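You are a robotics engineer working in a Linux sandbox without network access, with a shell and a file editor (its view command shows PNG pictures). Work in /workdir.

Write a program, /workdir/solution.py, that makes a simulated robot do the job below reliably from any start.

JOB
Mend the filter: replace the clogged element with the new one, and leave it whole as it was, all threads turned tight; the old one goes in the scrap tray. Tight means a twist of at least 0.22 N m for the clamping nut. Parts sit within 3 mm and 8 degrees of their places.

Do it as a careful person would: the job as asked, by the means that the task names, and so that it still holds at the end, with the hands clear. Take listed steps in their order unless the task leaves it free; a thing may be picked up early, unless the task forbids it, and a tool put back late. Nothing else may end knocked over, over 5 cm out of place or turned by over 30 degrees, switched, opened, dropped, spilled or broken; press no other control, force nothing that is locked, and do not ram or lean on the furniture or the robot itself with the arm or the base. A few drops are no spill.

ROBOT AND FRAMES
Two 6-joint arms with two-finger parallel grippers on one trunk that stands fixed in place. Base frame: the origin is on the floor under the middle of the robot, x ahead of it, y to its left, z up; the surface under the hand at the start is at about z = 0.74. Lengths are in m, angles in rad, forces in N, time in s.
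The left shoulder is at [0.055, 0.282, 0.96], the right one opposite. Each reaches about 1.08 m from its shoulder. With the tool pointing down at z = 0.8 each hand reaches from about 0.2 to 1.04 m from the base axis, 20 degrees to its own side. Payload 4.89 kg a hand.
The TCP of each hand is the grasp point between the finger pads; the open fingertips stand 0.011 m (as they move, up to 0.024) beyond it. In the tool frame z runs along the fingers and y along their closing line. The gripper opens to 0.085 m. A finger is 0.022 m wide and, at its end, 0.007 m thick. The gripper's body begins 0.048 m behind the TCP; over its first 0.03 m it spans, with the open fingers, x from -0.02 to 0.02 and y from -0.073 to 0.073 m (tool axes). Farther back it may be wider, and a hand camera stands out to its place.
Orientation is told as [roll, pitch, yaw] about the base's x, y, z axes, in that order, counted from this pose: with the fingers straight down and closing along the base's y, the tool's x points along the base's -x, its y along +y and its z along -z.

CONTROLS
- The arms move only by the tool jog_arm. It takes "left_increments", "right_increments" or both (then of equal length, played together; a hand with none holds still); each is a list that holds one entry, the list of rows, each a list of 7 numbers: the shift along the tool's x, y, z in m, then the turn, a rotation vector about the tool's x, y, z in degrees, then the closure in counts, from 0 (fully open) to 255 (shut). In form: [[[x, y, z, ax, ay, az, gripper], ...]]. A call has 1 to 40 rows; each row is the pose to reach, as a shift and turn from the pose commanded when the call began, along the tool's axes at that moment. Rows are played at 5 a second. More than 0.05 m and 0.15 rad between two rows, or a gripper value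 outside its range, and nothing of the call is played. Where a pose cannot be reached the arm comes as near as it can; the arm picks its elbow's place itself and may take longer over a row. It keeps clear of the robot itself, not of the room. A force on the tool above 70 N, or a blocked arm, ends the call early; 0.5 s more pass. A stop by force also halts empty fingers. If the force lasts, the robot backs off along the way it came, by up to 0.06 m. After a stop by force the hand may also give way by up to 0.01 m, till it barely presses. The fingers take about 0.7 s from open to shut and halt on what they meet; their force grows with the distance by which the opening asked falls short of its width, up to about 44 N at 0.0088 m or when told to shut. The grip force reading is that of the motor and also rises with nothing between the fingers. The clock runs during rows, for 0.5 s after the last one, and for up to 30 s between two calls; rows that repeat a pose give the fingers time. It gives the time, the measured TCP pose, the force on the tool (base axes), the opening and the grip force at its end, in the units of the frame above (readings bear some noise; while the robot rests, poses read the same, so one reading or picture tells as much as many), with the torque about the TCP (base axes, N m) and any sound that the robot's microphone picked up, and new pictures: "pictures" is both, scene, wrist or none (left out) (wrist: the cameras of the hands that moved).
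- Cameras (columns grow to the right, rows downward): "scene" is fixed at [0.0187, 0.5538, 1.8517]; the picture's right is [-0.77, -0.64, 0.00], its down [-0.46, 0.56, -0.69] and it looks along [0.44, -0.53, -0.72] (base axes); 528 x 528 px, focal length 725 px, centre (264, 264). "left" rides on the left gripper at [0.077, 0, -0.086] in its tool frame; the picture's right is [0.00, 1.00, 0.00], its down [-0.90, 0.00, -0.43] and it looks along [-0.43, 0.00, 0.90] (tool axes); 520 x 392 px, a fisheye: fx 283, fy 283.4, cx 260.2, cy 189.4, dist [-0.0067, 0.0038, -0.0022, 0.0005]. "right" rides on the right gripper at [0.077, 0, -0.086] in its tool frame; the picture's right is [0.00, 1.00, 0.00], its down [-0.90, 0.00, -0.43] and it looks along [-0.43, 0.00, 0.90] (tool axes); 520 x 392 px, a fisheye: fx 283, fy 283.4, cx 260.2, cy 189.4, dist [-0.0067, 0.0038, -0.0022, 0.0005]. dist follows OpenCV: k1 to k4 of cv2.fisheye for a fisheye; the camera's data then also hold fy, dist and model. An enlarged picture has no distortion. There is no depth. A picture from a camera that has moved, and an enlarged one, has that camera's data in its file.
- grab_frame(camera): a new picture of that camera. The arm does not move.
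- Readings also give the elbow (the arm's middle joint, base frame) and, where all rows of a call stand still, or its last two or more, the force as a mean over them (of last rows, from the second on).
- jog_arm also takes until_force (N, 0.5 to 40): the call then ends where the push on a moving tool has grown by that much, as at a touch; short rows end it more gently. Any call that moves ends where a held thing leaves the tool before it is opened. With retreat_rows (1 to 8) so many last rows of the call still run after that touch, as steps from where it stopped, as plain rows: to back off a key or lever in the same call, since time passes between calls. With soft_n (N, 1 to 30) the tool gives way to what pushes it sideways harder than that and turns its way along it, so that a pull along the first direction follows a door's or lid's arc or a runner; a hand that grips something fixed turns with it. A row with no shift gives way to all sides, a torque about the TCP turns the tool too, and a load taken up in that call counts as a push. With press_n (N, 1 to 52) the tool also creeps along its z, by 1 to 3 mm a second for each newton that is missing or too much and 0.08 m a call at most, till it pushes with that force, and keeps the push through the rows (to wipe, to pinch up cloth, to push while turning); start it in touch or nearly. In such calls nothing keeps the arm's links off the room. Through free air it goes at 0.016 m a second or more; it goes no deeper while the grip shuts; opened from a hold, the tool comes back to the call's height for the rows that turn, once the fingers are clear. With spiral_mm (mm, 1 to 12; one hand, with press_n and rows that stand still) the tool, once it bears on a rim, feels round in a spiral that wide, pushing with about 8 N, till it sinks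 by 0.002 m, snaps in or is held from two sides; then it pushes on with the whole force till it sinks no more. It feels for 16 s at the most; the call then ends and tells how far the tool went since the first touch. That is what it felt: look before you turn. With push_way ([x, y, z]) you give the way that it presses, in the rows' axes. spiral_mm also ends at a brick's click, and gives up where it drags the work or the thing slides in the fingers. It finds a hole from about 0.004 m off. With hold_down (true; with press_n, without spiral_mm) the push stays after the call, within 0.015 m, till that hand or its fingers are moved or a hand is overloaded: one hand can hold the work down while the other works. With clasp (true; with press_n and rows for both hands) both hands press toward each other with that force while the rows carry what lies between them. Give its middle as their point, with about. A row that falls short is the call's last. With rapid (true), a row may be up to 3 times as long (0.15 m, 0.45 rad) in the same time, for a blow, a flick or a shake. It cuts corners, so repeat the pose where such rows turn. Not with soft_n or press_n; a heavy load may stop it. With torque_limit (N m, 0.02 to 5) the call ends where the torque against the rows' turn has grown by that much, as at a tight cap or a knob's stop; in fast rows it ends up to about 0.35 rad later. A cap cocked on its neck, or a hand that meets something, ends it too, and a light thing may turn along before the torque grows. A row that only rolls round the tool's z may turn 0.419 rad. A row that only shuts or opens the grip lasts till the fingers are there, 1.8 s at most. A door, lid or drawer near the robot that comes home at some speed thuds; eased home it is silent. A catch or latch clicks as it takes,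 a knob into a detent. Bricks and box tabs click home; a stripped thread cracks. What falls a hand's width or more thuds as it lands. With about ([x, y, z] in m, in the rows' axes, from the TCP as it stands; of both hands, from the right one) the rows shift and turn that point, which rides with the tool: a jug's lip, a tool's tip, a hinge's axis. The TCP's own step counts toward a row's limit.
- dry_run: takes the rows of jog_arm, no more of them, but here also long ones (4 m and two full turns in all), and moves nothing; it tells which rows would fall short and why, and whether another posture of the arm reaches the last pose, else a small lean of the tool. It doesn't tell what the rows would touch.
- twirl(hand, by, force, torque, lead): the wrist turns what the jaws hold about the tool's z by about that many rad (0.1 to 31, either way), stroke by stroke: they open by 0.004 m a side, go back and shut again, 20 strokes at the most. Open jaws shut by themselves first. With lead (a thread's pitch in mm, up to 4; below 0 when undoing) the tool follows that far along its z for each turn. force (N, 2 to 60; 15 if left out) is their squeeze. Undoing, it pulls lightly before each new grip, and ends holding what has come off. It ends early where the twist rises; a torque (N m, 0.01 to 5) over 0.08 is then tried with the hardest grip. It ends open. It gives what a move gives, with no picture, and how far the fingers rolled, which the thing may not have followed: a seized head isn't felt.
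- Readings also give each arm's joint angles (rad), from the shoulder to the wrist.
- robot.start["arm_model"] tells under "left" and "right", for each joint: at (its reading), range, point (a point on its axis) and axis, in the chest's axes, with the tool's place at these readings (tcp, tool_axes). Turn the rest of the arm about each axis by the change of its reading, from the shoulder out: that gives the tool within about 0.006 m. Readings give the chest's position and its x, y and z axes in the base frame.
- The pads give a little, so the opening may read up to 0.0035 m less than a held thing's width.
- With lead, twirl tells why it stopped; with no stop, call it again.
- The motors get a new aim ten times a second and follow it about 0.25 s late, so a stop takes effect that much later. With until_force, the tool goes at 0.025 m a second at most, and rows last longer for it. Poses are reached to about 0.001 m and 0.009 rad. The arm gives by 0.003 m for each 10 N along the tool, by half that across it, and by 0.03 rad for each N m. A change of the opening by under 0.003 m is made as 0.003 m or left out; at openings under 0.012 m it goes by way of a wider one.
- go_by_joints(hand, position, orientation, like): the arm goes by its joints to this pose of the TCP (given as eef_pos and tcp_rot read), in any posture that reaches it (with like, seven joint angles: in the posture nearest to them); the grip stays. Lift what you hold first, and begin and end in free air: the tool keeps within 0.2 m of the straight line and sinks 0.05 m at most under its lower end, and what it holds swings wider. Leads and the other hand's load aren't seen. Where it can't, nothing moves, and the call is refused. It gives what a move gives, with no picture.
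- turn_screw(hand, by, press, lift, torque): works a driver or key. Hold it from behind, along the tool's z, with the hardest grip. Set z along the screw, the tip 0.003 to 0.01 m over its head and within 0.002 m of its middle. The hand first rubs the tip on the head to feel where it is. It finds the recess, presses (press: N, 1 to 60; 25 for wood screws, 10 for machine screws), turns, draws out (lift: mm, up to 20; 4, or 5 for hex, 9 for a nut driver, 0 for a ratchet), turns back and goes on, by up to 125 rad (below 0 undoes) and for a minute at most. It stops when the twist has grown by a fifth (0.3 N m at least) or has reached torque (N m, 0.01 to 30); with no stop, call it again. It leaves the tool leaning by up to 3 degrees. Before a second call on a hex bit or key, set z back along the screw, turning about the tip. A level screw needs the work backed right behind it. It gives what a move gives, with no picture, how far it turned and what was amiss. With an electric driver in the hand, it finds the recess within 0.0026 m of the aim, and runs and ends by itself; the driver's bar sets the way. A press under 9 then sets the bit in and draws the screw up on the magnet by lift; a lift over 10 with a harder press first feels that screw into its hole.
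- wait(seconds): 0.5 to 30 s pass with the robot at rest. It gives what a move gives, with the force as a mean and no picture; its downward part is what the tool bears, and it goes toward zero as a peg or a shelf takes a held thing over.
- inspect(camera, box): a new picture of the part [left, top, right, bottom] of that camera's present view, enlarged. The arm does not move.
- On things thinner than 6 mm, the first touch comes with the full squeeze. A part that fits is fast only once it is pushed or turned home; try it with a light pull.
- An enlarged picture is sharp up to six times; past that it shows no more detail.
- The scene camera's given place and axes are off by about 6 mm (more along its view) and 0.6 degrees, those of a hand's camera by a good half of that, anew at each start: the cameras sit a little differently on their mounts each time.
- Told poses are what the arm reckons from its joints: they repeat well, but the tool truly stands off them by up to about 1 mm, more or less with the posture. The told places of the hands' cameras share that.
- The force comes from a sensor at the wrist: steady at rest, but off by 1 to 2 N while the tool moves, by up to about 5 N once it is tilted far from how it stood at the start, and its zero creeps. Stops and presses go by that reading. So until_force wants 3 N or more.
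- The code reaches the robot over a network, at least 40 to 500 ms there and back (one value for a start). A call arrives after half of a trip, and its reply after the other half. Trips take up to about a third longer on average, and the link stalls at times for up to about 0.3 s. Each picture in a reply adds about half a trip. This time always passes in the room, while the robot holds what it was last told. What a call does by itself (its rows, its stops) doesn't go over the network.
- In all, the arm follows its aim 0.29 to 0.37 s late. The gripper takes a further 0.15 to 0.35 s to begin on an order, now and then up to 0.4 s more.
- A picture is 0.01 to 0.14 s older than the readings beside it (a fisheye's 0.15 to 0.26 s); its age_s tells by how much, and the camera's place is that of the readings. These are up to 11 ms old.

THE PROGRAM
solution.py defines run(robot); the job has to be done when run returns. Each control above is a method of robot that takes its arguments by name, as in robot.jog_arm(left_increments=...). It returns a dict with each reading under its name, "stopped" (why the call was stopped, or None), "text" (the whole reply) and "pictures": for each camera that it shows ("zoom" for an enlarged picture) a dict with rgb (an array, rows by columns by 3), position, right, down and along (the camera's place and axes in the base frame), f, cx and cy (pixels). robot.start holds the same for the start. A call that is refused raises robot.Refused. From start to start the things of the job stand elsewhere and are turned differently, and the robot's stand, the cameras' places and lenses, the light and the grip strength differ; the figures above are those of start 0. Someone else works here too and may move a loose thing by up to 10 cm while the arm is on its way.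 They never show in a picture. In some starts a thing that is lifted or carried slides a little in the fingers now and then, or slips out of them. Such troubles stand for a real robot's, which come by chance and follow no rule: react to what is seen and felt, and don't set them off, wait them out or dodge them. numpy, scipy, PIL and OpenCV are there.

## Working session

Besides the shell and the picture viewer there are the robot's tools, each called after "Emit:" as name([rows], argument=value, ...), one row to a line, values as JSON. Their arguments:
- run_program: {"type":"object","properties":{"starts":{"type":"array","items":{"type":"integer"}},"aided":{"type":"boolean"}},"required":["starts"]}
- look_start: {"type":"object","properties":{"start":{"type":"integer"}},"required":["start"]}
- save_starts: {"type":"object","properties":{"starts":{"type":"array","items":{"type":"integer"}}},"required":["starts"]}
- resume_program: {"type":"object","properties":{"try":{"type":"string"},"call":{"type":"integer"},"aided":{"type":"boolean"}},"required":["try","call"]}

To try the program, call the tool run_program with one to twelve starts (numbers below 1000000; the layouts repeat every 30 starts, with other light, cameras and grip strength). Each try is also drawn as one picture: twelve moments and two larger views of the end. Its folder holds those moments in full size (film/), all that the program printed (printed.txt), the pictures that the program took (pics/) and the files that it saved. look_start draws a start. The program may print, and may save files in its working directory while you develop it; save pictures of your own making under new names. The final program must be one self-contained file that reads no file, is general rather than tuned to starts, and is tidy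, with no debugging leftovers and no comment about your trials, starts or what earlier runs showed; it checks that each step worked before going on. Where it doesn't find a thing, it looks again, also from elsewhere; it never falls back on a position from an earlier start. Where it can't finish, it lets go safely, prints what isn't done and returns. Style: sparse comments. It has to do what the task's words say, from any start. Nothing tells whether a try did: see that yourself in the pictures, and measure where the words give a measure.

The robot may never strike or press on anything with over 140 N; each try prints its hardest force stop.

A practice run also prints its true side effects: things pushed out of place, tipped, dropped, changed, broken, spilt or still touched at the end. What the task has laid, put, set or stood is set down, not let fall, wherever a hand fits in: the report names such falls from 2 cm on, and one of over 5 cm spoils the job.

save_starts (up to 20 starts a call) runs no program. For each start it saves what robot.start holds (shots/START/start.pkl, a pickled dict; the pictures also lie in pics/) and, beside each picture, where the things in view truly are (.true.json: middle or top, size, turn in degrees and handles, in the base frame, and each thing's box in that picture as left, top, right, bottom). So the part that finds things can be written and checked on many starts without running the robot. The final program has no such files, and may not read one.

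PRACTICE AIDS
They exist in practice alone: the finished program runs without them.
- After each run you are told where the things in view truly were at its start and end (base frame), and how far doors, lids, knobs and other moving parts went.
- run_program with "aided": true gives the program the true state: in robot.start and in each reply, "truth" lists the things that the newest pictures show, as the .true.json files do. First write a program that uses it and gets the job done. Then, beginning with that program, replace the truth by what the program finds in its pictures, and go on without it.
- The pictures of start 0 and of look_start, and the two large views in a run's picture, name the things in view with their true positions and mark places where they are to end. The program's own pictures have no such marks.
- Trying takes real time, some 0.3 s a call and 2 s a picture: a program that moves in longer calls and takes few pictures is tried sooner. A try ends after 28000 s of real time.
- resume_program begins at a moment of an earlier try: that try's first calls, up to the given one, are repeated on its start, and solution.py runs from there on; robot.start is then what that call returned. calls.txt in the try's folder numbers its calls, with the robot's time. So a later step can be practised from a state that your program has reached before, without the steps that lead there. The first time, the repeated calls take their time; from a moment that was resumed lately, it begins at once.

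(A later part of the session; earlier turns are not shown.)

```bash
cd /workdir && cat src/a_head.py src/b_shapes.py src/c_view.py
```

```text
"""Replace the clogged element of the glue filter and put the filter together again."""
import contextlib
import itertools

import cv2
import numpy as np
from scipy import ndimage
from scipy.spatial.transform import Rotation

MM = 0.001
EX, EY, EZ = np.eye(3)
TABLE_ABOUT = 0.74


class Trouble(Exception):
    """The job cannot go on."""


class OutOfReach(Trouble):
    """No hand can get at a part."""


class Setback(Exception):
    """A step went wrong and is worth another go."""


# ---------------------------------------------------------------- geometry

def unit(v):
    return v / np.maximum(np.linalg.norm(v, axis=-1, keepdims=True), 1e-12)


def norm(v):
    return float(np.linalg.norm(v))


def angle_between(a, b):
    return float(np.arctan2(norm(np.cross(a, b)), a @ b))


def turn(vector):
    return cv2.Rodrigues(np.asarray(vector, float))[0]


def turn_vector(matrix):
    return Rotation.from_matrix(matrix).as_rotvec()


def turn_onto(a, b):
    cross = np.cross(a, b)
    return turn((unit(cross) if norm(cross) > 1e-9 else across(a)[0]) * angle_between(a, b))


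def level(angle):
    return np.array([np.cos(angle), np.sin(angle), 0.0])


def down(yaw=0.0):
    return turn(EZ * yaw) @ np.diag([-1.0, 1.0, -1.0])


def across(axis):
    """Two directions square to the axis; the first is level."""
    u = unit(np.cross(EZ, axis)) if abs(axis[2]) < 0.99 else unit(np.cross(EY, axis))
    return u, np.cross(axis, u)


def at_height(point, z):
    return np.array([point[0], point[1], z])


def grid(*steps):
    return np.stack(np.meshgrid(*steps, indexing='ij'), axis=-1).reshape(-1, len(steps)).astype(float)


def spaced(reach, step):
    return np.linspace(-reach, reach, 2 * round(reach / step) + 1)


def circle(radius, height, count):
    return np.array([radius * level(a) + height * EZ for a in np.arange(count) * 2 * np.pi / count])


def box_distance(points, middle, half):
    out = np.abs(points - middle) - half
    return np.linalg.norm(np.maximum(out, 0), axis=-1) + np.minimum(out.max(axis=-1), 0)


def box_skin(low, high, step):
    points = grid(*(np.linspace(a, b, int(np.ceil((b - a) / step)) + 1) for a, b in zip(low, high)))
    return points[(np.isclose(points, low) | np.isclose(points, high)).any(axis=1)]


SIGHT_STEPS = np.r_[0.6, 1.2, 2, 3:110:2.5, 110:200:6][:, None, None] * MM


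def in_sight(points, eye, distance):
    return (distance(points + SIGHT_STEPS * unit(eye - points)) > -0.1 * MM).all(axis=0)


# ---------------------------------------------------------------- shapes

class Shape:
    """A turned part. Profiles are (radius, height) in mm from its foot; rims are the edges that show."""

    def __init__(self, outer, bore, rims):
        self.outer, self.bore, self.rims = (np.array(p, float) * MM for p in (outer, bore, rims))
        self.radius, self.height = self.outer.max(axis=0)
        self.size = np.hypot(self.radius, self.height / 2)
        line = np.vstack([[self.bore[0, 0], 0], self.outer, [self.bore[-1, 0], self.height]])
        points, normals = [], []
        for p, q in zip(line, line[1:]):
            count = int(norm(q - p) / 0.004 + 0.7)
            for k in range(count):
                r, h = p + (q - p) * (k + 0.5) / count
                around = max(6, int(2 * np.pi * r / 0.005))
                points.append(circle(r, h, around))
                normals.append(unit(circle((q - p)[1], (p - q)[0], around)))
        self.points, self.normals = np.vstack(points), np.vstack(normals)

    @staticmethod
    def radius_at(profile, h):
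        return np.interp(h, profile[:, 1] + np.arange(len(profile)) * 1e-9, profile[:, 0])


class Body:
    """A shape with the place of its foot and the direction of its axis."""

    def __init__(self, shape, foot, axis=EZ):
        self.shape, self.foot, self.axis = shape, foot, axis
        self.middle = foot + axis * shape.height / 2
        self.tilt = angle_between(axis, EZ)

    def moved(self, shift, rotation=np.eye(3), pivot=0.0):
        return Body(self.shape, rotation @ (self.foot - pivot) + pivot + shift, rotation @ self.axis)

    def reversed(self):
        return Body(self.shape, self.foot + self.axis * self.shape.height, -self.axis)

    def lowest(self):
        r, h = self.shape.outer.T
        return self.foot[2] + (h * self.axis[2] - r * np.sin(self.tilt)).min()

    def resting(self, point):
        """Shifted so that its middle is over that point and its lowest edge as high as it."""
        return self.moved(point - at_height(self.middle, self.lowest()))

    def distance(self, points):
        """About how far the points are from the material; below zero inside it."""
        h = (points - self.foot) @ self.axis
        r = np.sqrt(np.maximum(((points - self.foot) ** 2).sum(axis=-1) - h * h, 0))
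        outer, bore = (Shape.radius_at(p, h) for p in (self.shape.outer, self.shape.bore))
        return np.maximum.reduce([r - outer, np.where(bore > 0, bore - r, -1.0), -h, h - self.shape.height])

    def skin(self):
        frame = np.array([*across(self.axis), self.axis])
        return self.foot + self.shape.points @ frame, self.shape.normals @ frame

    def edges(self, eye):
        """Points and tangents on the rims and on the flanks' outlines, where the eye sees them."""
        aside = (eye - self.foot) - self.axis * ((eye - self.foot) @ self.axis)
        u = unit(aside) if norm(aside) > MM else across(self.axis)[0]
        v = np.cross(self.axis, u)
        points, tangents = [], []
        for r, h in self.shape.rims:
            a = np.linspace(0, 2 * np.pi, int(np.clip(r / 0.25 / MM, 28, 80)), endpoint=False)[:, None]
            points.append(self.foot + self.axis * h + r * (np.cos(a) * u + np.sin(a) * v))
            tangents.append(np.cos(a) * v - np.sin(a) * u)
        for (r, low), (next_r, high) in zip(self.shape.outer, self.shape.outer[1:]):
            if r == next_r and high - low > 3 * MM and norm(aside) > 1.2 * r:
                h = np.linspace(low + MM / 2, high - MM / 2, int(np.clip((high - low) / 1.5 / MM, 4, 30)))[:, None]
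                a = np.arccos(r / norm(aside))
                for side in (-1, 1):
                    points.append(self.foot + self.axis * h + r * (np.cos(a) * u + side * np.sin(a) * v))
                    tangents.append(np.tile(self.axis, (len(h), 1)))
        points, tangents = np.vstack(points), np.vstack(tangents)
        seen = in_sight(points, eye, self.distance)
        return points[seen], tangents[seen]


NUT = Shape(outer=[(10, 0), (10, 9), (17, 9), (19.4, 11.2), (19.4, 22.3), (17, 25)],
            bore=[(4, 0), (4, 20), (0, 20), (0, 25)],
            rims=[(10, 0), (4, 0), (19.4, 11.2), (19.4, 22.3), (17, 25)])
WASHER = Shape(outer=[(11, 0), (11.5, 0.5), (11.5, 8.5), (11, 9)],
               bore=[(5.15, 0), (4.35, 0.8), (4.35, 8.2), (5.15, 9)],
               rims=[(11, 0), (11.5, 0.5), (11.5, 8.5), (11, 9), (5.15, 0), (4.35, 0.8), (4.35, 8.2), (5.15, 9)])
COVER = Shape(outer=[(25.9, 0), (25.9, 58), (26.4, 58), (26.4, 84), (25.9, 84), (25.9, 90.8), (23, 94)],
              bore=[(22.5, 0), (22.5, 88), (4.9, 88), (4.9, 94)],
              rims=[(25.9, 0), (22.5, 0), (25.9, 90.8), (23, 94), (4.9, 94)])
RETAINER = Shape(outer=[(8.7, 0), (9.9, 1.2), (9.9, 6), (15.5, 6), (16, 6.5), (16, 15.5), (15.5, 16), (8, 16),
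                        (8, 21.4), (7.4, 22)],
                 bore=[(5, 0), (4.4, 0.8), (4.4, 21.2), (5, 22)],
                 rims=[(8.7, 0), (9.9, 1.2), (15.5, 6), (16, 6.5), (16, 15.5), (15.5, 16), (8, 21.4), (7.4, 22),
                       (4.4, 0.8), (4.4, 21.2), (5, 22)])
ELEMENT = Shape(outer=[(15.3, 0), (15.9, 0.6), (15.9, 6.5), (15.5, 6.5), (15.5, 57.5), (15.9, 57.5), (15.9, 63.4),
                       (15.3, 64)],
                bore=[(11.1, 0), (10.35, 0.8), (10.35, 63.2), (11.1, 64)],
                rims=[(15.9, 0.6), (15.9, 6.5), (15.9, 57.5), (15.9, 63.4), (10.35, 0.8), (10.35, 63.2)])


# ---------------------------------------------------------------- pictures

def sample(image, pixels):
    flat = pixels.reshape(-1, 2).astype(np.float32)
    padded = np.vstack([flat, np.zeros((1024 - len(flat) % 1024, 2), np.float32)]).reshape(-1, 1024, 2)
    values = cv2.remap(image, padded, None, cv2.INTER_LINEAR, borderMode=cv2.BORDER_CONSTANT)
    return values.reshape(len(padded) * 1024, -1)[:len(flat)].reshape(pixels.shape[:-1] + image.shape[2:])


def above(value, limit, soft=0.05):
    return np.clip((value - limit) / soft + 0.5, 0, 1)


class View:
    """A picture with its camera. The mount corrects the camera's place and axes, in its own frame."""

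    def __init__(self, picture, mount, wood=None):
        self.rgb = np.asarray(picture['rgb'], np.float32)
        self.size = np.array(self.rgb.shape[1::-1])
        self.told_eye = np.array(picture['position'], float)
        self.told_axes = Rotation.from_matrix(np.c_[picture['right'], picture['down'], picture['along']]).as_matrix()
        self.focal = np.array([picture['f'], picture.get('fy', picture['f'])])
        self.centre = np.array([picture['cx'], picture['cy']]) - 0.5
        self.dist = picture.get('dist')
        self.wood, self.slopes, self.tints = wood, {}, None
        self.open = np.ones(self.rgb.shape[:2], np.float32)
        self.remount(mount)

    def remount(self, mount):
        self.eye = self.told_eye + self.told_axes @ mount[:3]
        self.axes = self.told_axes @ turn(mount[3:])

    def project(self, points):
        q = (points - self.eye) @ self.axes
        if self.dist is None:
            return self.centre + self.focal * q[..., :2] / np.maximum(q[..., 2:], 1e-6)
        r = np.maximum(np.linalg.norm(q[..., :2], axis=-1, keepdims=True), 1e-9)
        angle = np.arctan2(r, q[..., 2:])
        bend = np.polyval([*self.dist[::-1], 1], np.minimum(angle * angle, 2))
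        return self.centre + self.focal * q[..., :2] / r * angle * bend

    def covers(self, pixels, margin=4):
        return ((pixels > margin) & (pixels < self.size - 1 - margin)).all(axis=-1)

    def scale(self, point):
        """Pixels per metre at that point."""
        return norm(self.project(point + self.axes[:, 0] * MM) - self.project(point)) / MM

    def block(self, points, radius):
        """Leave out what these points hide."""
        points = points[(points - self.eye) @ self.axes[:, 2] > 0.02]
        for pixel, distance in zip(self.project(points), np.linalg.norm(points - self.eye, axis=1)):
            cv2.circle(self.open, tuple(int(x) for x in pixel), int(self.focal[0] * radius / distance) + 1, 0, -1)

    def colour(self, name):
        """How much each pixel has that colour, judged against the table's wood."""
        if self.tints is None:
            log = np.log((cv2.GaussianBlur(self.rgb, (0, 0), 0.8) + 10) / (self.wood + 10)).astype(np.float32)
            light, green, blue = log.mean(axis=2), log[..., 1] - log[..., 0], log[..., 2] - log[..., 1]
            yellow = 0.33 * np.minimum(light, 0) - blue
            self.tints = dict(
                wood=above(green, -0.2) * above(-green, -0.08) * above(-yellow, -0.2) * above(-blue, -0.1),
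                white=above(light, -0.15, 0.3) * above(blue, 0.1) * above(green, 0.05) * above(-green, -0.27),
                steel=above(light, -1, 0.3) * above(blue, 0.06) * above(green, 0.07) * above(-green, -0.25),
                green=above(green, 0.17) * above(green - blue, 0.3),
                teal=above(green, 0.28) * above(blue, 0.2),
                black=above(-light, 0.75, 0.2) * above(blue, -0.05, 0.1) * above(green, 0) * above(-green, -0.42),
                red=above(-green, 0.42, 0.1) * above(blue, -0.25, 0.1),
                brown=above(yellow, 0.22, 0.1) * above(-green, -0.08) * above(green, -0.55))
        return self.tints[name] * self.open

    def slope(self, blur):
        """The colour gradient's structure tensor (xx, xy, yy)."""
        if blur not in self.slopes:
            image = cv2.GaussianBlur(np.sqrt(self.rgb + 8), (0, 0), blur)
            gx, gy = (cv2.Sobel(image, cv2.CV_32F, *d, ksize=3) * (blur / 8) for d in ((1, 0), (0, 1)))
            self.slopes[blur] = np.dstack([(gx * gx).sum(axis=2), (gx * gy).sum(axis=2), (gy * gy).sum(axis=2)])
        return self.slopes[blur]


class Outline:
    """A model's edges laid over a picture, and how they move there when it shifts or turns about a pivot."""

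    FAINT = 0.09 ** 2

    def __init__(self, view, model, pivot):
        points, tangents = model.edges(view.eye)
        keep = view.covers(view.project(points))
        points, tangents = points[keep], tangents[keep]
        self.view, self.pixels = view, view.project(points)
        self.along = unit(view.project(points + 1e-5 * tangents) - self.pixels)
        self.normals = self.along[:, ::-1] * [1, -1]
        moves = [*np.eye(3), *(np.cross(e, points - pivot) for e in np.eye(3))]
        self.flow = np.stack([view.project(points + 1e-5 * m) - self.pixels for m in moves], axis=-1) / 1e-5

    def contrast(self, pixels, blur):
        """Squared contrast across and along the edge at each of its points."""
        s = sample(self.view.slope(blur), pixels)
        nx, ny = self.normals.T.astype(np.float32)
        cross = s[..., 0] * (nx * nx) + s[..., 1] * (2 * nx * ny) + s[..., 2] * (ny * ny)
        return cross, s[..., 0] + s[..., 2] - cross

    def match(self, shifts, blur):
        """How well the edges match after each of these small shifts."""
        pixels = self.pixels + np.tensordot(shifts, self.flow[..., :3], axes=(1, 2))
        cross, along = self.contrast(pixels, blur)
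        score = ((cross - 2 * along) / (cross + along + 4 * self.FAINT)).clip(-0.3, 1)
        return score.sum(axis=1) / max(len(self.pixels), 60)

    def measure(self, reach):
        """The offsets to the nearest fitting edges in the picture, their weights and their derivatives."""
        steps = spaced(reach + 0.5, 0.5)
        line = self.pixels + steps[:, None, None] * self.normals
        strip = line + np.array([-1.5, 0, 1.5])[:, None, None, None] * self.along
        cross, along = (c.mean(axis=0) for c in self.contrast(strip, 1.1))
        peak = (cross[1:-1] >= cross[:-2]) & (cross[1:-1] > cross[2:])
        clear = ((cross - 3 * along) / (cross + along + self.FAINT)).clip(0, 1)[1:-1] * peak
        k, i = (clear * np.exp(-(steps[1:-1, None] / reach) ** 2)).argmax(axis=0), np.arange(len(self.pixels))
        low, mid, high = (np.sqrt(np.maximum(cross[k + j, i], 0)) for j in range(3))
        offset = steps[k + 1] + (0.25 * (high - low) / np.maximum(2 * mid - low - high, 1e-9)).clip(-0.3, 0.3)
        return offset, clear[k, i], np.einsum('ni,nij->nj', self.normals, self.flow)


REACHES = (14, 11, 8, 6, 5, 4, 3, 3)


def robust_step(offset, weight, jacobian, reach, prior, spread):
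    """One robust least-squares step; prior is where the unknowns are expected, spread how surely."""
    step, noise = np.zeros(len(spread)), max(1.2, reach / 3)
    for _ in range(4):
        w = weight / (noise ** 2 + (offset - jacobian @ step) ** 2) / 3
        step = np.linalg.solve((jacobian.T * w) @ jacobian + np.diag(spread ** -2.0),
                               (jacobian.T * w) @ offset + prior / spread ** 2)
    return step


def agreement(offset, weight):
    return float(np.sum(weight * np.exp(-(offset / 2) ** 2))) / max(len(offset), 60)
```

```bash
cd /workdir && cat src/d_world.py src/e_hand.py
```

```text
# ---------------------------------------------------------------- the things on the table

def border(half_x, half_y, z, step):
    return np.vstack([grid(spaced(half_x, step), [-half_y, half_y], [z]),
                      grid([-half_x, half_x], spaced(half_y, step), [z])])


class Fixture:
    """A thing that stands on the table. Its marks are points of its own frame with the colour seen there."""

    MARKS, YAWS = [], spaced(np.pi / 2, 0.13)

    def __init__(self, origin, yaw):
        self.origin, self.yaw, self.frame = origin, yaw, turn(EZ * yaw)

    def local(self, points):
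        return (points - self.origin) @ self.frame

    @classmethod
    def find(cls, views, around, reach):
        """The best match within reach of a place on the table, and its score."""
        origin, yaw = around, 0.0
        for step, yaws in ((0.01, cls.YAWS), (0.004, cls.YAWS), (0.0015, None)):
            origins = origin + grid(spaced(reach, step), spaced(reach, step), [0])
            yaws = yaw + spaced(0.08, 0.016) if yaws is None else yaws
            scores = cls.scores(views, origins, yaws, step)
            i, j = np.unravel_index(scores.argmax(), scores.shape)
            origin, yaw, reach = origins[j], yaws[i], 2.5 * step
        return cls(origin, yaw), float(scores.max())

    @classmethod
    def scores(cls, views, origins, yaws, step):
        product = 1.0
        for colour, points in cls.MARKS:
            sums = np.zeros((len(yaws), len(origins), 2))
            for view in views:
                blur = 0.4 * step * view.scale(origins.mean(axis=0)) + 0.7
                image = cv2.GaussianBlur(np.dstack([view.colour(colour), view.open]), (0, 0), blur)
                for i, yaw in enumerate(yaws):
                    sums[i] += sample(image, view.project(origins[:, None] + points @ turn(EZ * yaw).T)).mean(axis=1)
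            product = product * (sums[..., 0] + 0.05) / (sums[..., 1] + 0.15)
        return product ** (1 / len(cls.MARKS))


class Filter(Fixture):
    PLATE, BLOCK, ROD, NUT_SEAT = 0.0066, 0.042, 0.161, 0.145
    MARKS = [('green', np.vstack([circle(0.02, z, 4) for z in (0.06, 0.085, 0.11)])),
             ('black', circle(0.012, 0.17, 6)),
             ('teal', np.vstack([grid([-0.041, 0.041], spaced(0.04, 0.04), [PLATE]),
                                 grid([-0.02, 0.02], [-0.062, 0.062], [PLATE])])),
             ('wood', border(0.056, 0.078, 0, 0.04))]

    def distance(self, points):
        q = self.local(points)
        r = np.hypot(q[..., 0], q[..., 1])
        return np.minimum.reduce([box_distance(q, 0, [0.046, 0.068, 0.008]),
                                  box_distance(q, 0, [0.033, 0.033, self.BLOCK]),
                                  box_distance(q, 0, [0.01, 0.062, 0.034]),
                                  box_distance(np.abs(q), [0.036, 0.058, 0], [0.007, 0.007, 0.014]),
                                  np.maximum(r - 0.022, q[..., 2] - 0.048),
                                  np.maximum(r - 0.01, q[..., 2] - 0.056),
                                  np.maximum(r - 0.004, q[..., 2] - self.ROD)])

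    def edges(self, eye):
        """The edges of the plate, its bolts, the cover and the nut while the filter is whole."""
        cover, nut = Body(COVER, self.origin + EZ * self.BLOCK), Body(NUT, self.origin + EZ * self.NUT_SEAT)
        points, tangents = [], []
        for sign in (-1, 1):
            for out, along, half, length in ((EX, EY, 0.046, 0.062), (EY, EX, 0.068, 0.04)):
                z = self.PLATE if sign * self.local(eye) @ out < half else 0
                points.append(sign * half * out + z * EZ + spaced(length, 0.002)[:, None] * along)
                tangents.append(np.tile(along, (len(points[-1]), 1)))
            for y in (-0.058, 0.058):
                points.append([sign * 0.036, y, 0] + circle(0.0071, 0.0089, 32))
                tangents.append(np.cross(EZ, circle(1, 0, 32)))
        plate = self.origin + np.vstack(points) @ self.frame.T, np.vstack(tangents) @ self.frame.T
        points, tangents = (np.vstack(rows) for rows in zip(plate, cover.edges(eye), nut.edges(eye)))
        seen = in_sight(points, eye, lambda p: np.minimum.reduce([
            box_distance(self.local(p), EZ * 0.028, [0.033, 0.033, 0.014]), cover.distance(p), nut.distance(p)]))
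        return points[seen], tangents[seen]


class Tray(Fixture):
    FLOOR, RIM = 0.004, 0.035
    MARKS = [('red', border(0.05, 0.065, RIM, 0.03)), ('red', border(0.045, 0.06, FLOOR, 0.03)),
             ('wood', border(0.066, 0.081, RIM / 2, 0.03))]

    def distance(self, points):
        q = self.local(points)
        return np.maximum(box_distance(q, 0, [0.056, 0.071, self.RIM]),
                          -box_distance(q, EZ * (1 + self.FLOOR), [0.049, 0.064, 1]))

    def holds(self, body):
        return box_distance(self.local(at_height(body.middle, body.lowest())), 0, [0.05, 0.065, 0.02]) < 0


class Leaflet(Fixture):
    """An A-frame card; its origin is the middle of its front edge."""

    YAWS = spaced(0.6, 0.1)
    SLOPE = np.array([0.124, 0, 0.265])
    MARKS = [('white', grid([0], spaced(0.2, 0.04), [0]) + SLOPE * 0.04),
             ('white', grid([-0.204, 0.204], [0.05, 0.15, 0.25]) @ [EY, SLOPE]),
             ('wood', grid([-0.008], spaced(0.2, 0.04), [0])),
             ('wood', grid([0, 0.01], [-0.22, 0.22], [0]))]

    def distance(self, points):
        q = self.local(points)
        front = q @ unit(np.cross(self.SLOPE, EY))
        return np.maximum.reduce([front, q[..., 0] - 0.195, np.abs(q[..., 1]) - 0.21, q[..., 2] - self.SLOPE[2]]) - 0.003


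class Surroundings:
    """The walls and the other work on the bench. The filter is bolted down, so it tells where they are."""

    BACK, RIGHT = 0.38, -0.61
    CLUTTER = [([0.4, -0.6, 0], [0.11, 0.31, 0.2]), ([0.4, 0.8, 0], [0.13, 0.37, 0.2]),
               ([0.4, 0.9, 0], [0.23, 0.29, 0.28]), ([0, 0.9, 0], [0.4, 0.36, 0.1])]

    def __init__(self, filter_):
        self.origin = filter_.origin

    def distance(self, points):
        q = points - self.origin
        return np.minimum.reduce([self.BACK - q[..., 0], q[..., 1] - self.RIGHT,
                                  *(box_distance(q, middle, half) for middle, half in self.CLUTTER)])


class Part:
    """A loose part. It is gripped within its band of heights, that deep beyond the TCP when taken from above."""

    def __init__(self, name, shape, colour, seat, band, depth, tilts):
        self.name, self.shape, self.colour = name, shape, colour
        self.seat, self.band, self.depth = seat, band, depth
        self.tilts = np.radians(tilts)
        self.two_ended = 180 not in tilts
        self.width = 2 * shape.radius
        self.body = None


class Bench:
    """What is known of the table and the things on it."""

    def __init__(self):
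        self.table = TABLE_ABOUT
        self.filter = self.tray = self.leaflet = self.surroundings = None
        self.nut = Part('clamping nut', NUT, 'black', Filter.NUT_SEAT, (0.0165, 0.0165), 0.011, (0, 50, 90, 180))
        self.washer = Part('sealing washer', WASHER, 'steel', 0.136, (0.0045, 0.0045), 0.021, (0, 90))
        self.cover = Part('cover', COVER, 'green', Filter.BLOCK, (0.02, 0.074), 0.009, (0, 90, 180))
        self.retainer = Part('retainer', RETAINER, 'brown', 0.106, (0.011, 0.011), 0.02, (0, 90, 143, 180))
        self.old = Part('clogged element', ELEMENT, 'brown', 0.048, (0.012, 0.053), 0.02, (0, 90))
        self.new = Part('new element', ELEMENT, 'steel', 0.048, (0.012, 0.053), 0.02, (0, 90))
        self.parts = [self.nut, self.washer, self.cover, self.retainer, self.old, self.new]

    def seated(self, part):
        return Body(part.shape, self.filter.origin + EZ * part.seat)

    def on_rod(self, body):
        off = body.foot - self.filter.origin
        return norm(off[:2]) < 0.008 and off[2] > 0.03 and body.tilt < 0.5

    def things(self, but=None):
        bodies = [part.body for part in self.parts if part is not but]
        return [thing for thing in (self.filter, self.tray, self.leaflet, self.surroundings, *bodies) if thing]

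    def distance(self, points, but=None):
        """How far the points are from the nearest thing on the table."""
        return np.minimum.reduce([np.ones(points.shape[:-1])] + [thing.distance(points) for thing in self.things(but)])

    def room(self, points):
        """The least clearance of these points; the table may come a little nearer than the things."""
        return min(self.distance(points).min(), points[..., 2].min() - self.table + 0.003)

    def bears(self, body, part):
        """Whether a body could rest like that: on something, and not sunk in the table or the filter."""
        points = body.skin()[0]
        gap = min(self.filter.distance(points).min(), body.lowest() - self.table)
        return gap > -0.005 and min(gap, self.distance(points, but=part).min()) < 0.005
# ---------------------------------------------------------------- the arms


def fingertip(width):
    """How far the fingertips stand beyond the TCP at that opening."""
    return np.sqrt(0.057 ** 2 - (width / 2 - 0.005) ** 2) - 0.0328


def hand_points(width):
    """Points on the gripper and its camera, in the tool frame."""
    y, tip = width / 2, fingertip(width)
    finger = np.vstack([box_skin([-0.011, y, tip - 0.022], [0.011, y + 0.008, tip], 0.006),
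                        box_skin([-0.012, y, tip - 0.042], [0.012, y + 0.016, tip - 0.028], 0.008),
                        box_skin([-0.02, y + 0.004, -0.078], [0.02, y + 0.031, tip - 0.05], 0.014)])
    return np.vstack([finger, finger * [1, -1, 1],
                      box_skin([-0.02, -0.04, -0.068], [0.02, 0.04, -0.048], 0.01),
                      *(circle(0.04, z, 16) for z in np.linspace(-0.07, -0.16, 6)),
                      box_skin([-0.056, -0.015, -0.12], [-0.04, 0.015, -0.085], 0.018),
                      box_skin([0.045, -0.014, -0.113], [0.098, 0.014, -0.079], 0.014)])


class Pose:
    def __init__(self, position, rotation):
        self.position, self.rotation = np.array(position, float), rotation
        self.pointing = rotation[:, 2]

    def shifted(self, shift):
        return Pose(self.position + shift, self.rotation)

    def backed(self, distance):
        return self.shifted(-distance * self.pointing)

    def at_height(self, z):
        return Pose(at_height(self.position, z), self.rotation)

    def place(self, points):
        return self.position + points @ self.rotation.T

    def carry(self, body):
        return body.moved(self.position, self.rotation)

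    def relate(self, body):
        return body.moved(-self.position).moved(0.0, self.rotation.T)

    def turn_to(self, other):
        return norm(turn_vector(self.rotation.T @ other.rotation))

    def steps_to(self, goal, step, long_way=False):
        """Evenly spaced poses up to the goal; the tool swings the short way and rolls either way round."""
        swing = turn_vector(turn_onto(self.pointing, goal.pointing))
        roll = turn_vector((turn(swing) @ self.rotation).T @ goal.rotation)[2]
        roll -= long_way * np.copysign(2 * np.pi, roll)
        shift = goal.position - self.position
        count = int(max(norm(shift) / step, np.hypot(norm(swing), roll) / 0.13)) + 1
        return [Pose(self.position + shift * s, turn(swing * s) @ self.rotation @ turn(EZ * roll * s))
                for s in np.arange(1, count + 1) / count]


def pose_holding(held, rotation, foot):
    """The tool pose that has the held body's foot at that point."""
    return Pose(foot - rotation @ held.foot, rotation)


class Chain:
    """An arm's joints: which poses it reaches, and where its links then are."""

    def __init__(self, model, start):
        origin, frame = np.array(start['chest position']), np.array(start['chest axes'])
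        self.used = [i for i, axis in enumerate(model['axis']) if norm(axis) > 0.5]
        self.rest, self.range, points, axes = (np.array(model[k])[self.used] for k in ('at', 'range', 'point', 'axis'))
        self.points, self.axes = origin + points @ frame, unit(axes @ frame)
        self.tcp, self.tool = origin + np.array(model['tcp']) @ frame, (np.array(model['tool_axes']) @ frame).T

    def forward(self, angles):
        rotation, shift, points, axes = np.eye(3), np.zeros(3), [], []
        for point, axis, angle in zip(self.points, self.axes, angles - self.rest):
            points.append(rotation @ point + shift)
            axes.append(rotation @ axis)
            rotation = rotation @ turn(axis * angle)
            shift = points[-1] - rotation @ point
        return np.array(points), np.array(axes), Pose(rotation @ self.tcp + shift, rotation @ self.tool)

    def solve(self, angles, goal):
        """The angles next to these that reach the goal well away from a singular posture, or None."""
        for _ in range(20):
            points, axes, pose = self.forward(angles)
            error = np.r_[goal.position - pose.position, 0.3 * turn_vector(goal.rotation @ pose.rotation.T)]
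            jacobian = np.c_[np.cross(axes, pose.position - points), 0.3 * axes].T
            if norm(error) < 2 * MM:
                within = (np.abs(angles - self.range.mean(axis=1)) < np.ptp(self.range, axis=1) / 2 + 0.01).all()
                return angles if within and np.linalg.svd(jacobian, compute_uv=False)[-1] > 0.035 else None
            step = np.linalg.solve(jacobian.T @ jacobian + 2e-4 * np.eye(len(angles)), jacobian.T @ error)
            angles = angles + step / max(1.0, np.abs(step).max() / 0.5)
        return None

    def links(self, angles):
        """The middles of balls, 0.06 m in radius, that hold the arm from its elbow to its wrist."""
        points, axes, pose = self.forward(angles)
        line = [points[2], points[3], points[4], pose.backed(0.245).position, pose.backed(0.19).position]
        return np.vstack([np.linspace(a, b, 6) for a, b in zip(line, line[1:])])


class Arm:
    """One arm with its gripper and camera. Its bias takes the positions it tells to those of the bench."""

    def __init__(self, robot, side):
        self.robot, self.side = robot, side
        self.chain = Chain(robot.start['arm_model'][side], robot.start)
        self.home = Pose([0.42, 0.42 if side == 'left' else -0.32, 1.12], down())
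        self.mount, self.bias, self.wood = np.zeros(6), np.zeros(3), None
        self.part = self.held = None
        self.grip = 0
        self.read(robot.start)
        self.aim = self.first_pose = self.pose
        self.at_home = np.vstack([self.chain.links(self.chain.solve(self.angles, self.home)),
                                  self.home.place(grid([0, 0.06], [0], [-0.03, -0.1]))])
        self.lens = View(robot.start['pictures'][side], self.mount)

    def read(self, reply):
        def reading(name):
            return np.array(reply[f'{self.side}_{name}'])

        rotation = Rotation.from_euler('xyz', reading('tcp_rot')).as_matrix() @ down()
        self.pose = Pose(reading('eef_pos') + self.bias, rotation)
        self.angles = reading('joint angles')[self.chain.used]
        self.width = float(reading('width'))
        self.stopped = reply['stopped'] or ''
        return reply

    def row(self, pose):
        shift = self.aim.rotation.T @ (pose.position - self.aim.position)
        rotation = np.degrees(turn_vector(self.aim.rotation.T @ pose.rotation))
        return [*map(float, shift), *map(float, rotation), self.grip]

    def could_play(self, poses):
        rows = np.array([self.row(pose) for pose in poses[::-(len(poses) // 40 + 1)][::-1]])
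        for last, rotation in zip(rows[:, 3:6], rows[1:, 3:6]):
            if norm(rotation - last) > 180:
                rotation -= 360 * unit(rotation)
        rows = [[*row[:6], self.grip] for row in rows.tolist()]
        return 'fall short' not in self.robot.dry_run(**{f'{self.side}_increments': [rows]})['text']

    def play(self, poses, opening=None, **options):
        """Go through the poses, and tell whether the arm got to the end unstopped."""
        if opening is not None:
            self.grip = int(np.clip(round(255 * (1 - opening / 0.085)), 0, 255))
        while poses:
            rows = [*map(self.row, itertools.takewhile(lambda pose: self.aim.turn_to(pose) < 2.9, poses[:40]))]
            self.read(self.robot.jog_arm(**{f'{self.side}_increments': [rows]}, **options))
            self.aim, poses = poses[len(rows) - 1], poses[len(rows):]
            if not self.stopped and self.lags():
                self.read(self.robot.wait(seconds=0.5))
                self.stopped = 'it fell short' if self.lags() else ''
            if self.aim.turn_to(self.pose) > 0.015:
                self.aim = Pose(self.aim.position, self.pose.rotation)
            if self.stopped:
                self.aim = Pose(self.pose.position, self.aim.rotation)
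                break
        if self.has_lost():
            raise Setback(f'the {self.part.name} slipped out of the fingers')
        return not self.stopped

    def lags(self):
        return norm(self.aim.position - self.pose.position) > 0.007

    def has_lost(self):
        return self.part and (self.width < 0.012 or 'left the tool' in self.stopped)

    def go(self, goal, step=0.04, opening=None, **options):
        poses = self.aim.steps_to(goal, step)
        return self.play(poses + [poses[-1]] * ('until_force' not in options), opening, **options)

    def shift(self, shift, step=0.02, **options):
        return self.go(self.aim.shifted(shift), step, **options)

    def roll(self, angle, rows, **options):
        start = self.aim
        return self.play([Pose(start.position, start.rotation @ turn(EZ * angle * (row + 1) / rows))
                          for row in range(rows)], **options)

    def settle(self, goal, tolerance=0.45 * MM):
        """Go to a nearby pose and take out what is left of the error."""
        self.go(goal, 0.02)
        for _ in range(4):
            error = goal.position - self.pose.position
            tilt = turn_vector(turn_onto(self.pose.pointing, goal.pointing))
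            if norm(error[:2]) < tolerance and abs(error[2]) < 2 * tolerance and norm(tilt) < 0.008:
                break
            self.go(Pose(self.aim.position + 0.8 * error, turn(0.8 * tilt) @ self.aim.rotation))

    def set_fingers(self, opening):
        self.play([self.aim] * 3, opening)

    def twirl(self, **options):
        reply = self.read(self.robot.twirl(hand=self.side, force=30, **options))
        self.aim = self.pose
        self.grip = 255 if 'still held' in self.stopped else round(255 * (1 - self.width / 0.085))
        return abs(reply.get('fingers rolled', 0))

    def view_of(self, picture):
        view = View({**picture, 'position': picture['position'] + self.bias}, self.mount, self.wood)
        if view.dist is not None:
            view.block(self.pose.place(hand_points(self.width)), 0.006)
            if self.held:
                view.block(self.pose.carry(self.held).skin()[0], 0.008)
        return view

    def picture(self):
        return self.view_of(self.robot.grab_frame(camera=self.side)['pictures'][self.side])

    def close_up(self, point, half):
        """An enlarged picture of what lies within half a span of the point."""
        self.lens.remount(self.mount)
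        point = self.first_pose.place((point - self.pose.position) @ self.pose.rotation)
        reach = np.clip(half * self.lens.scale(point), 45, 190)
        middle = np.clip(self.lens.project(point), reach, self.lens.size - reach)
        box = [int(x) for x in (*(middle - reach), *(middle + reach))]
        return self.view_of(self.robot.inspect(camera=self.side, box=box)['pictures']['zoom'])
```

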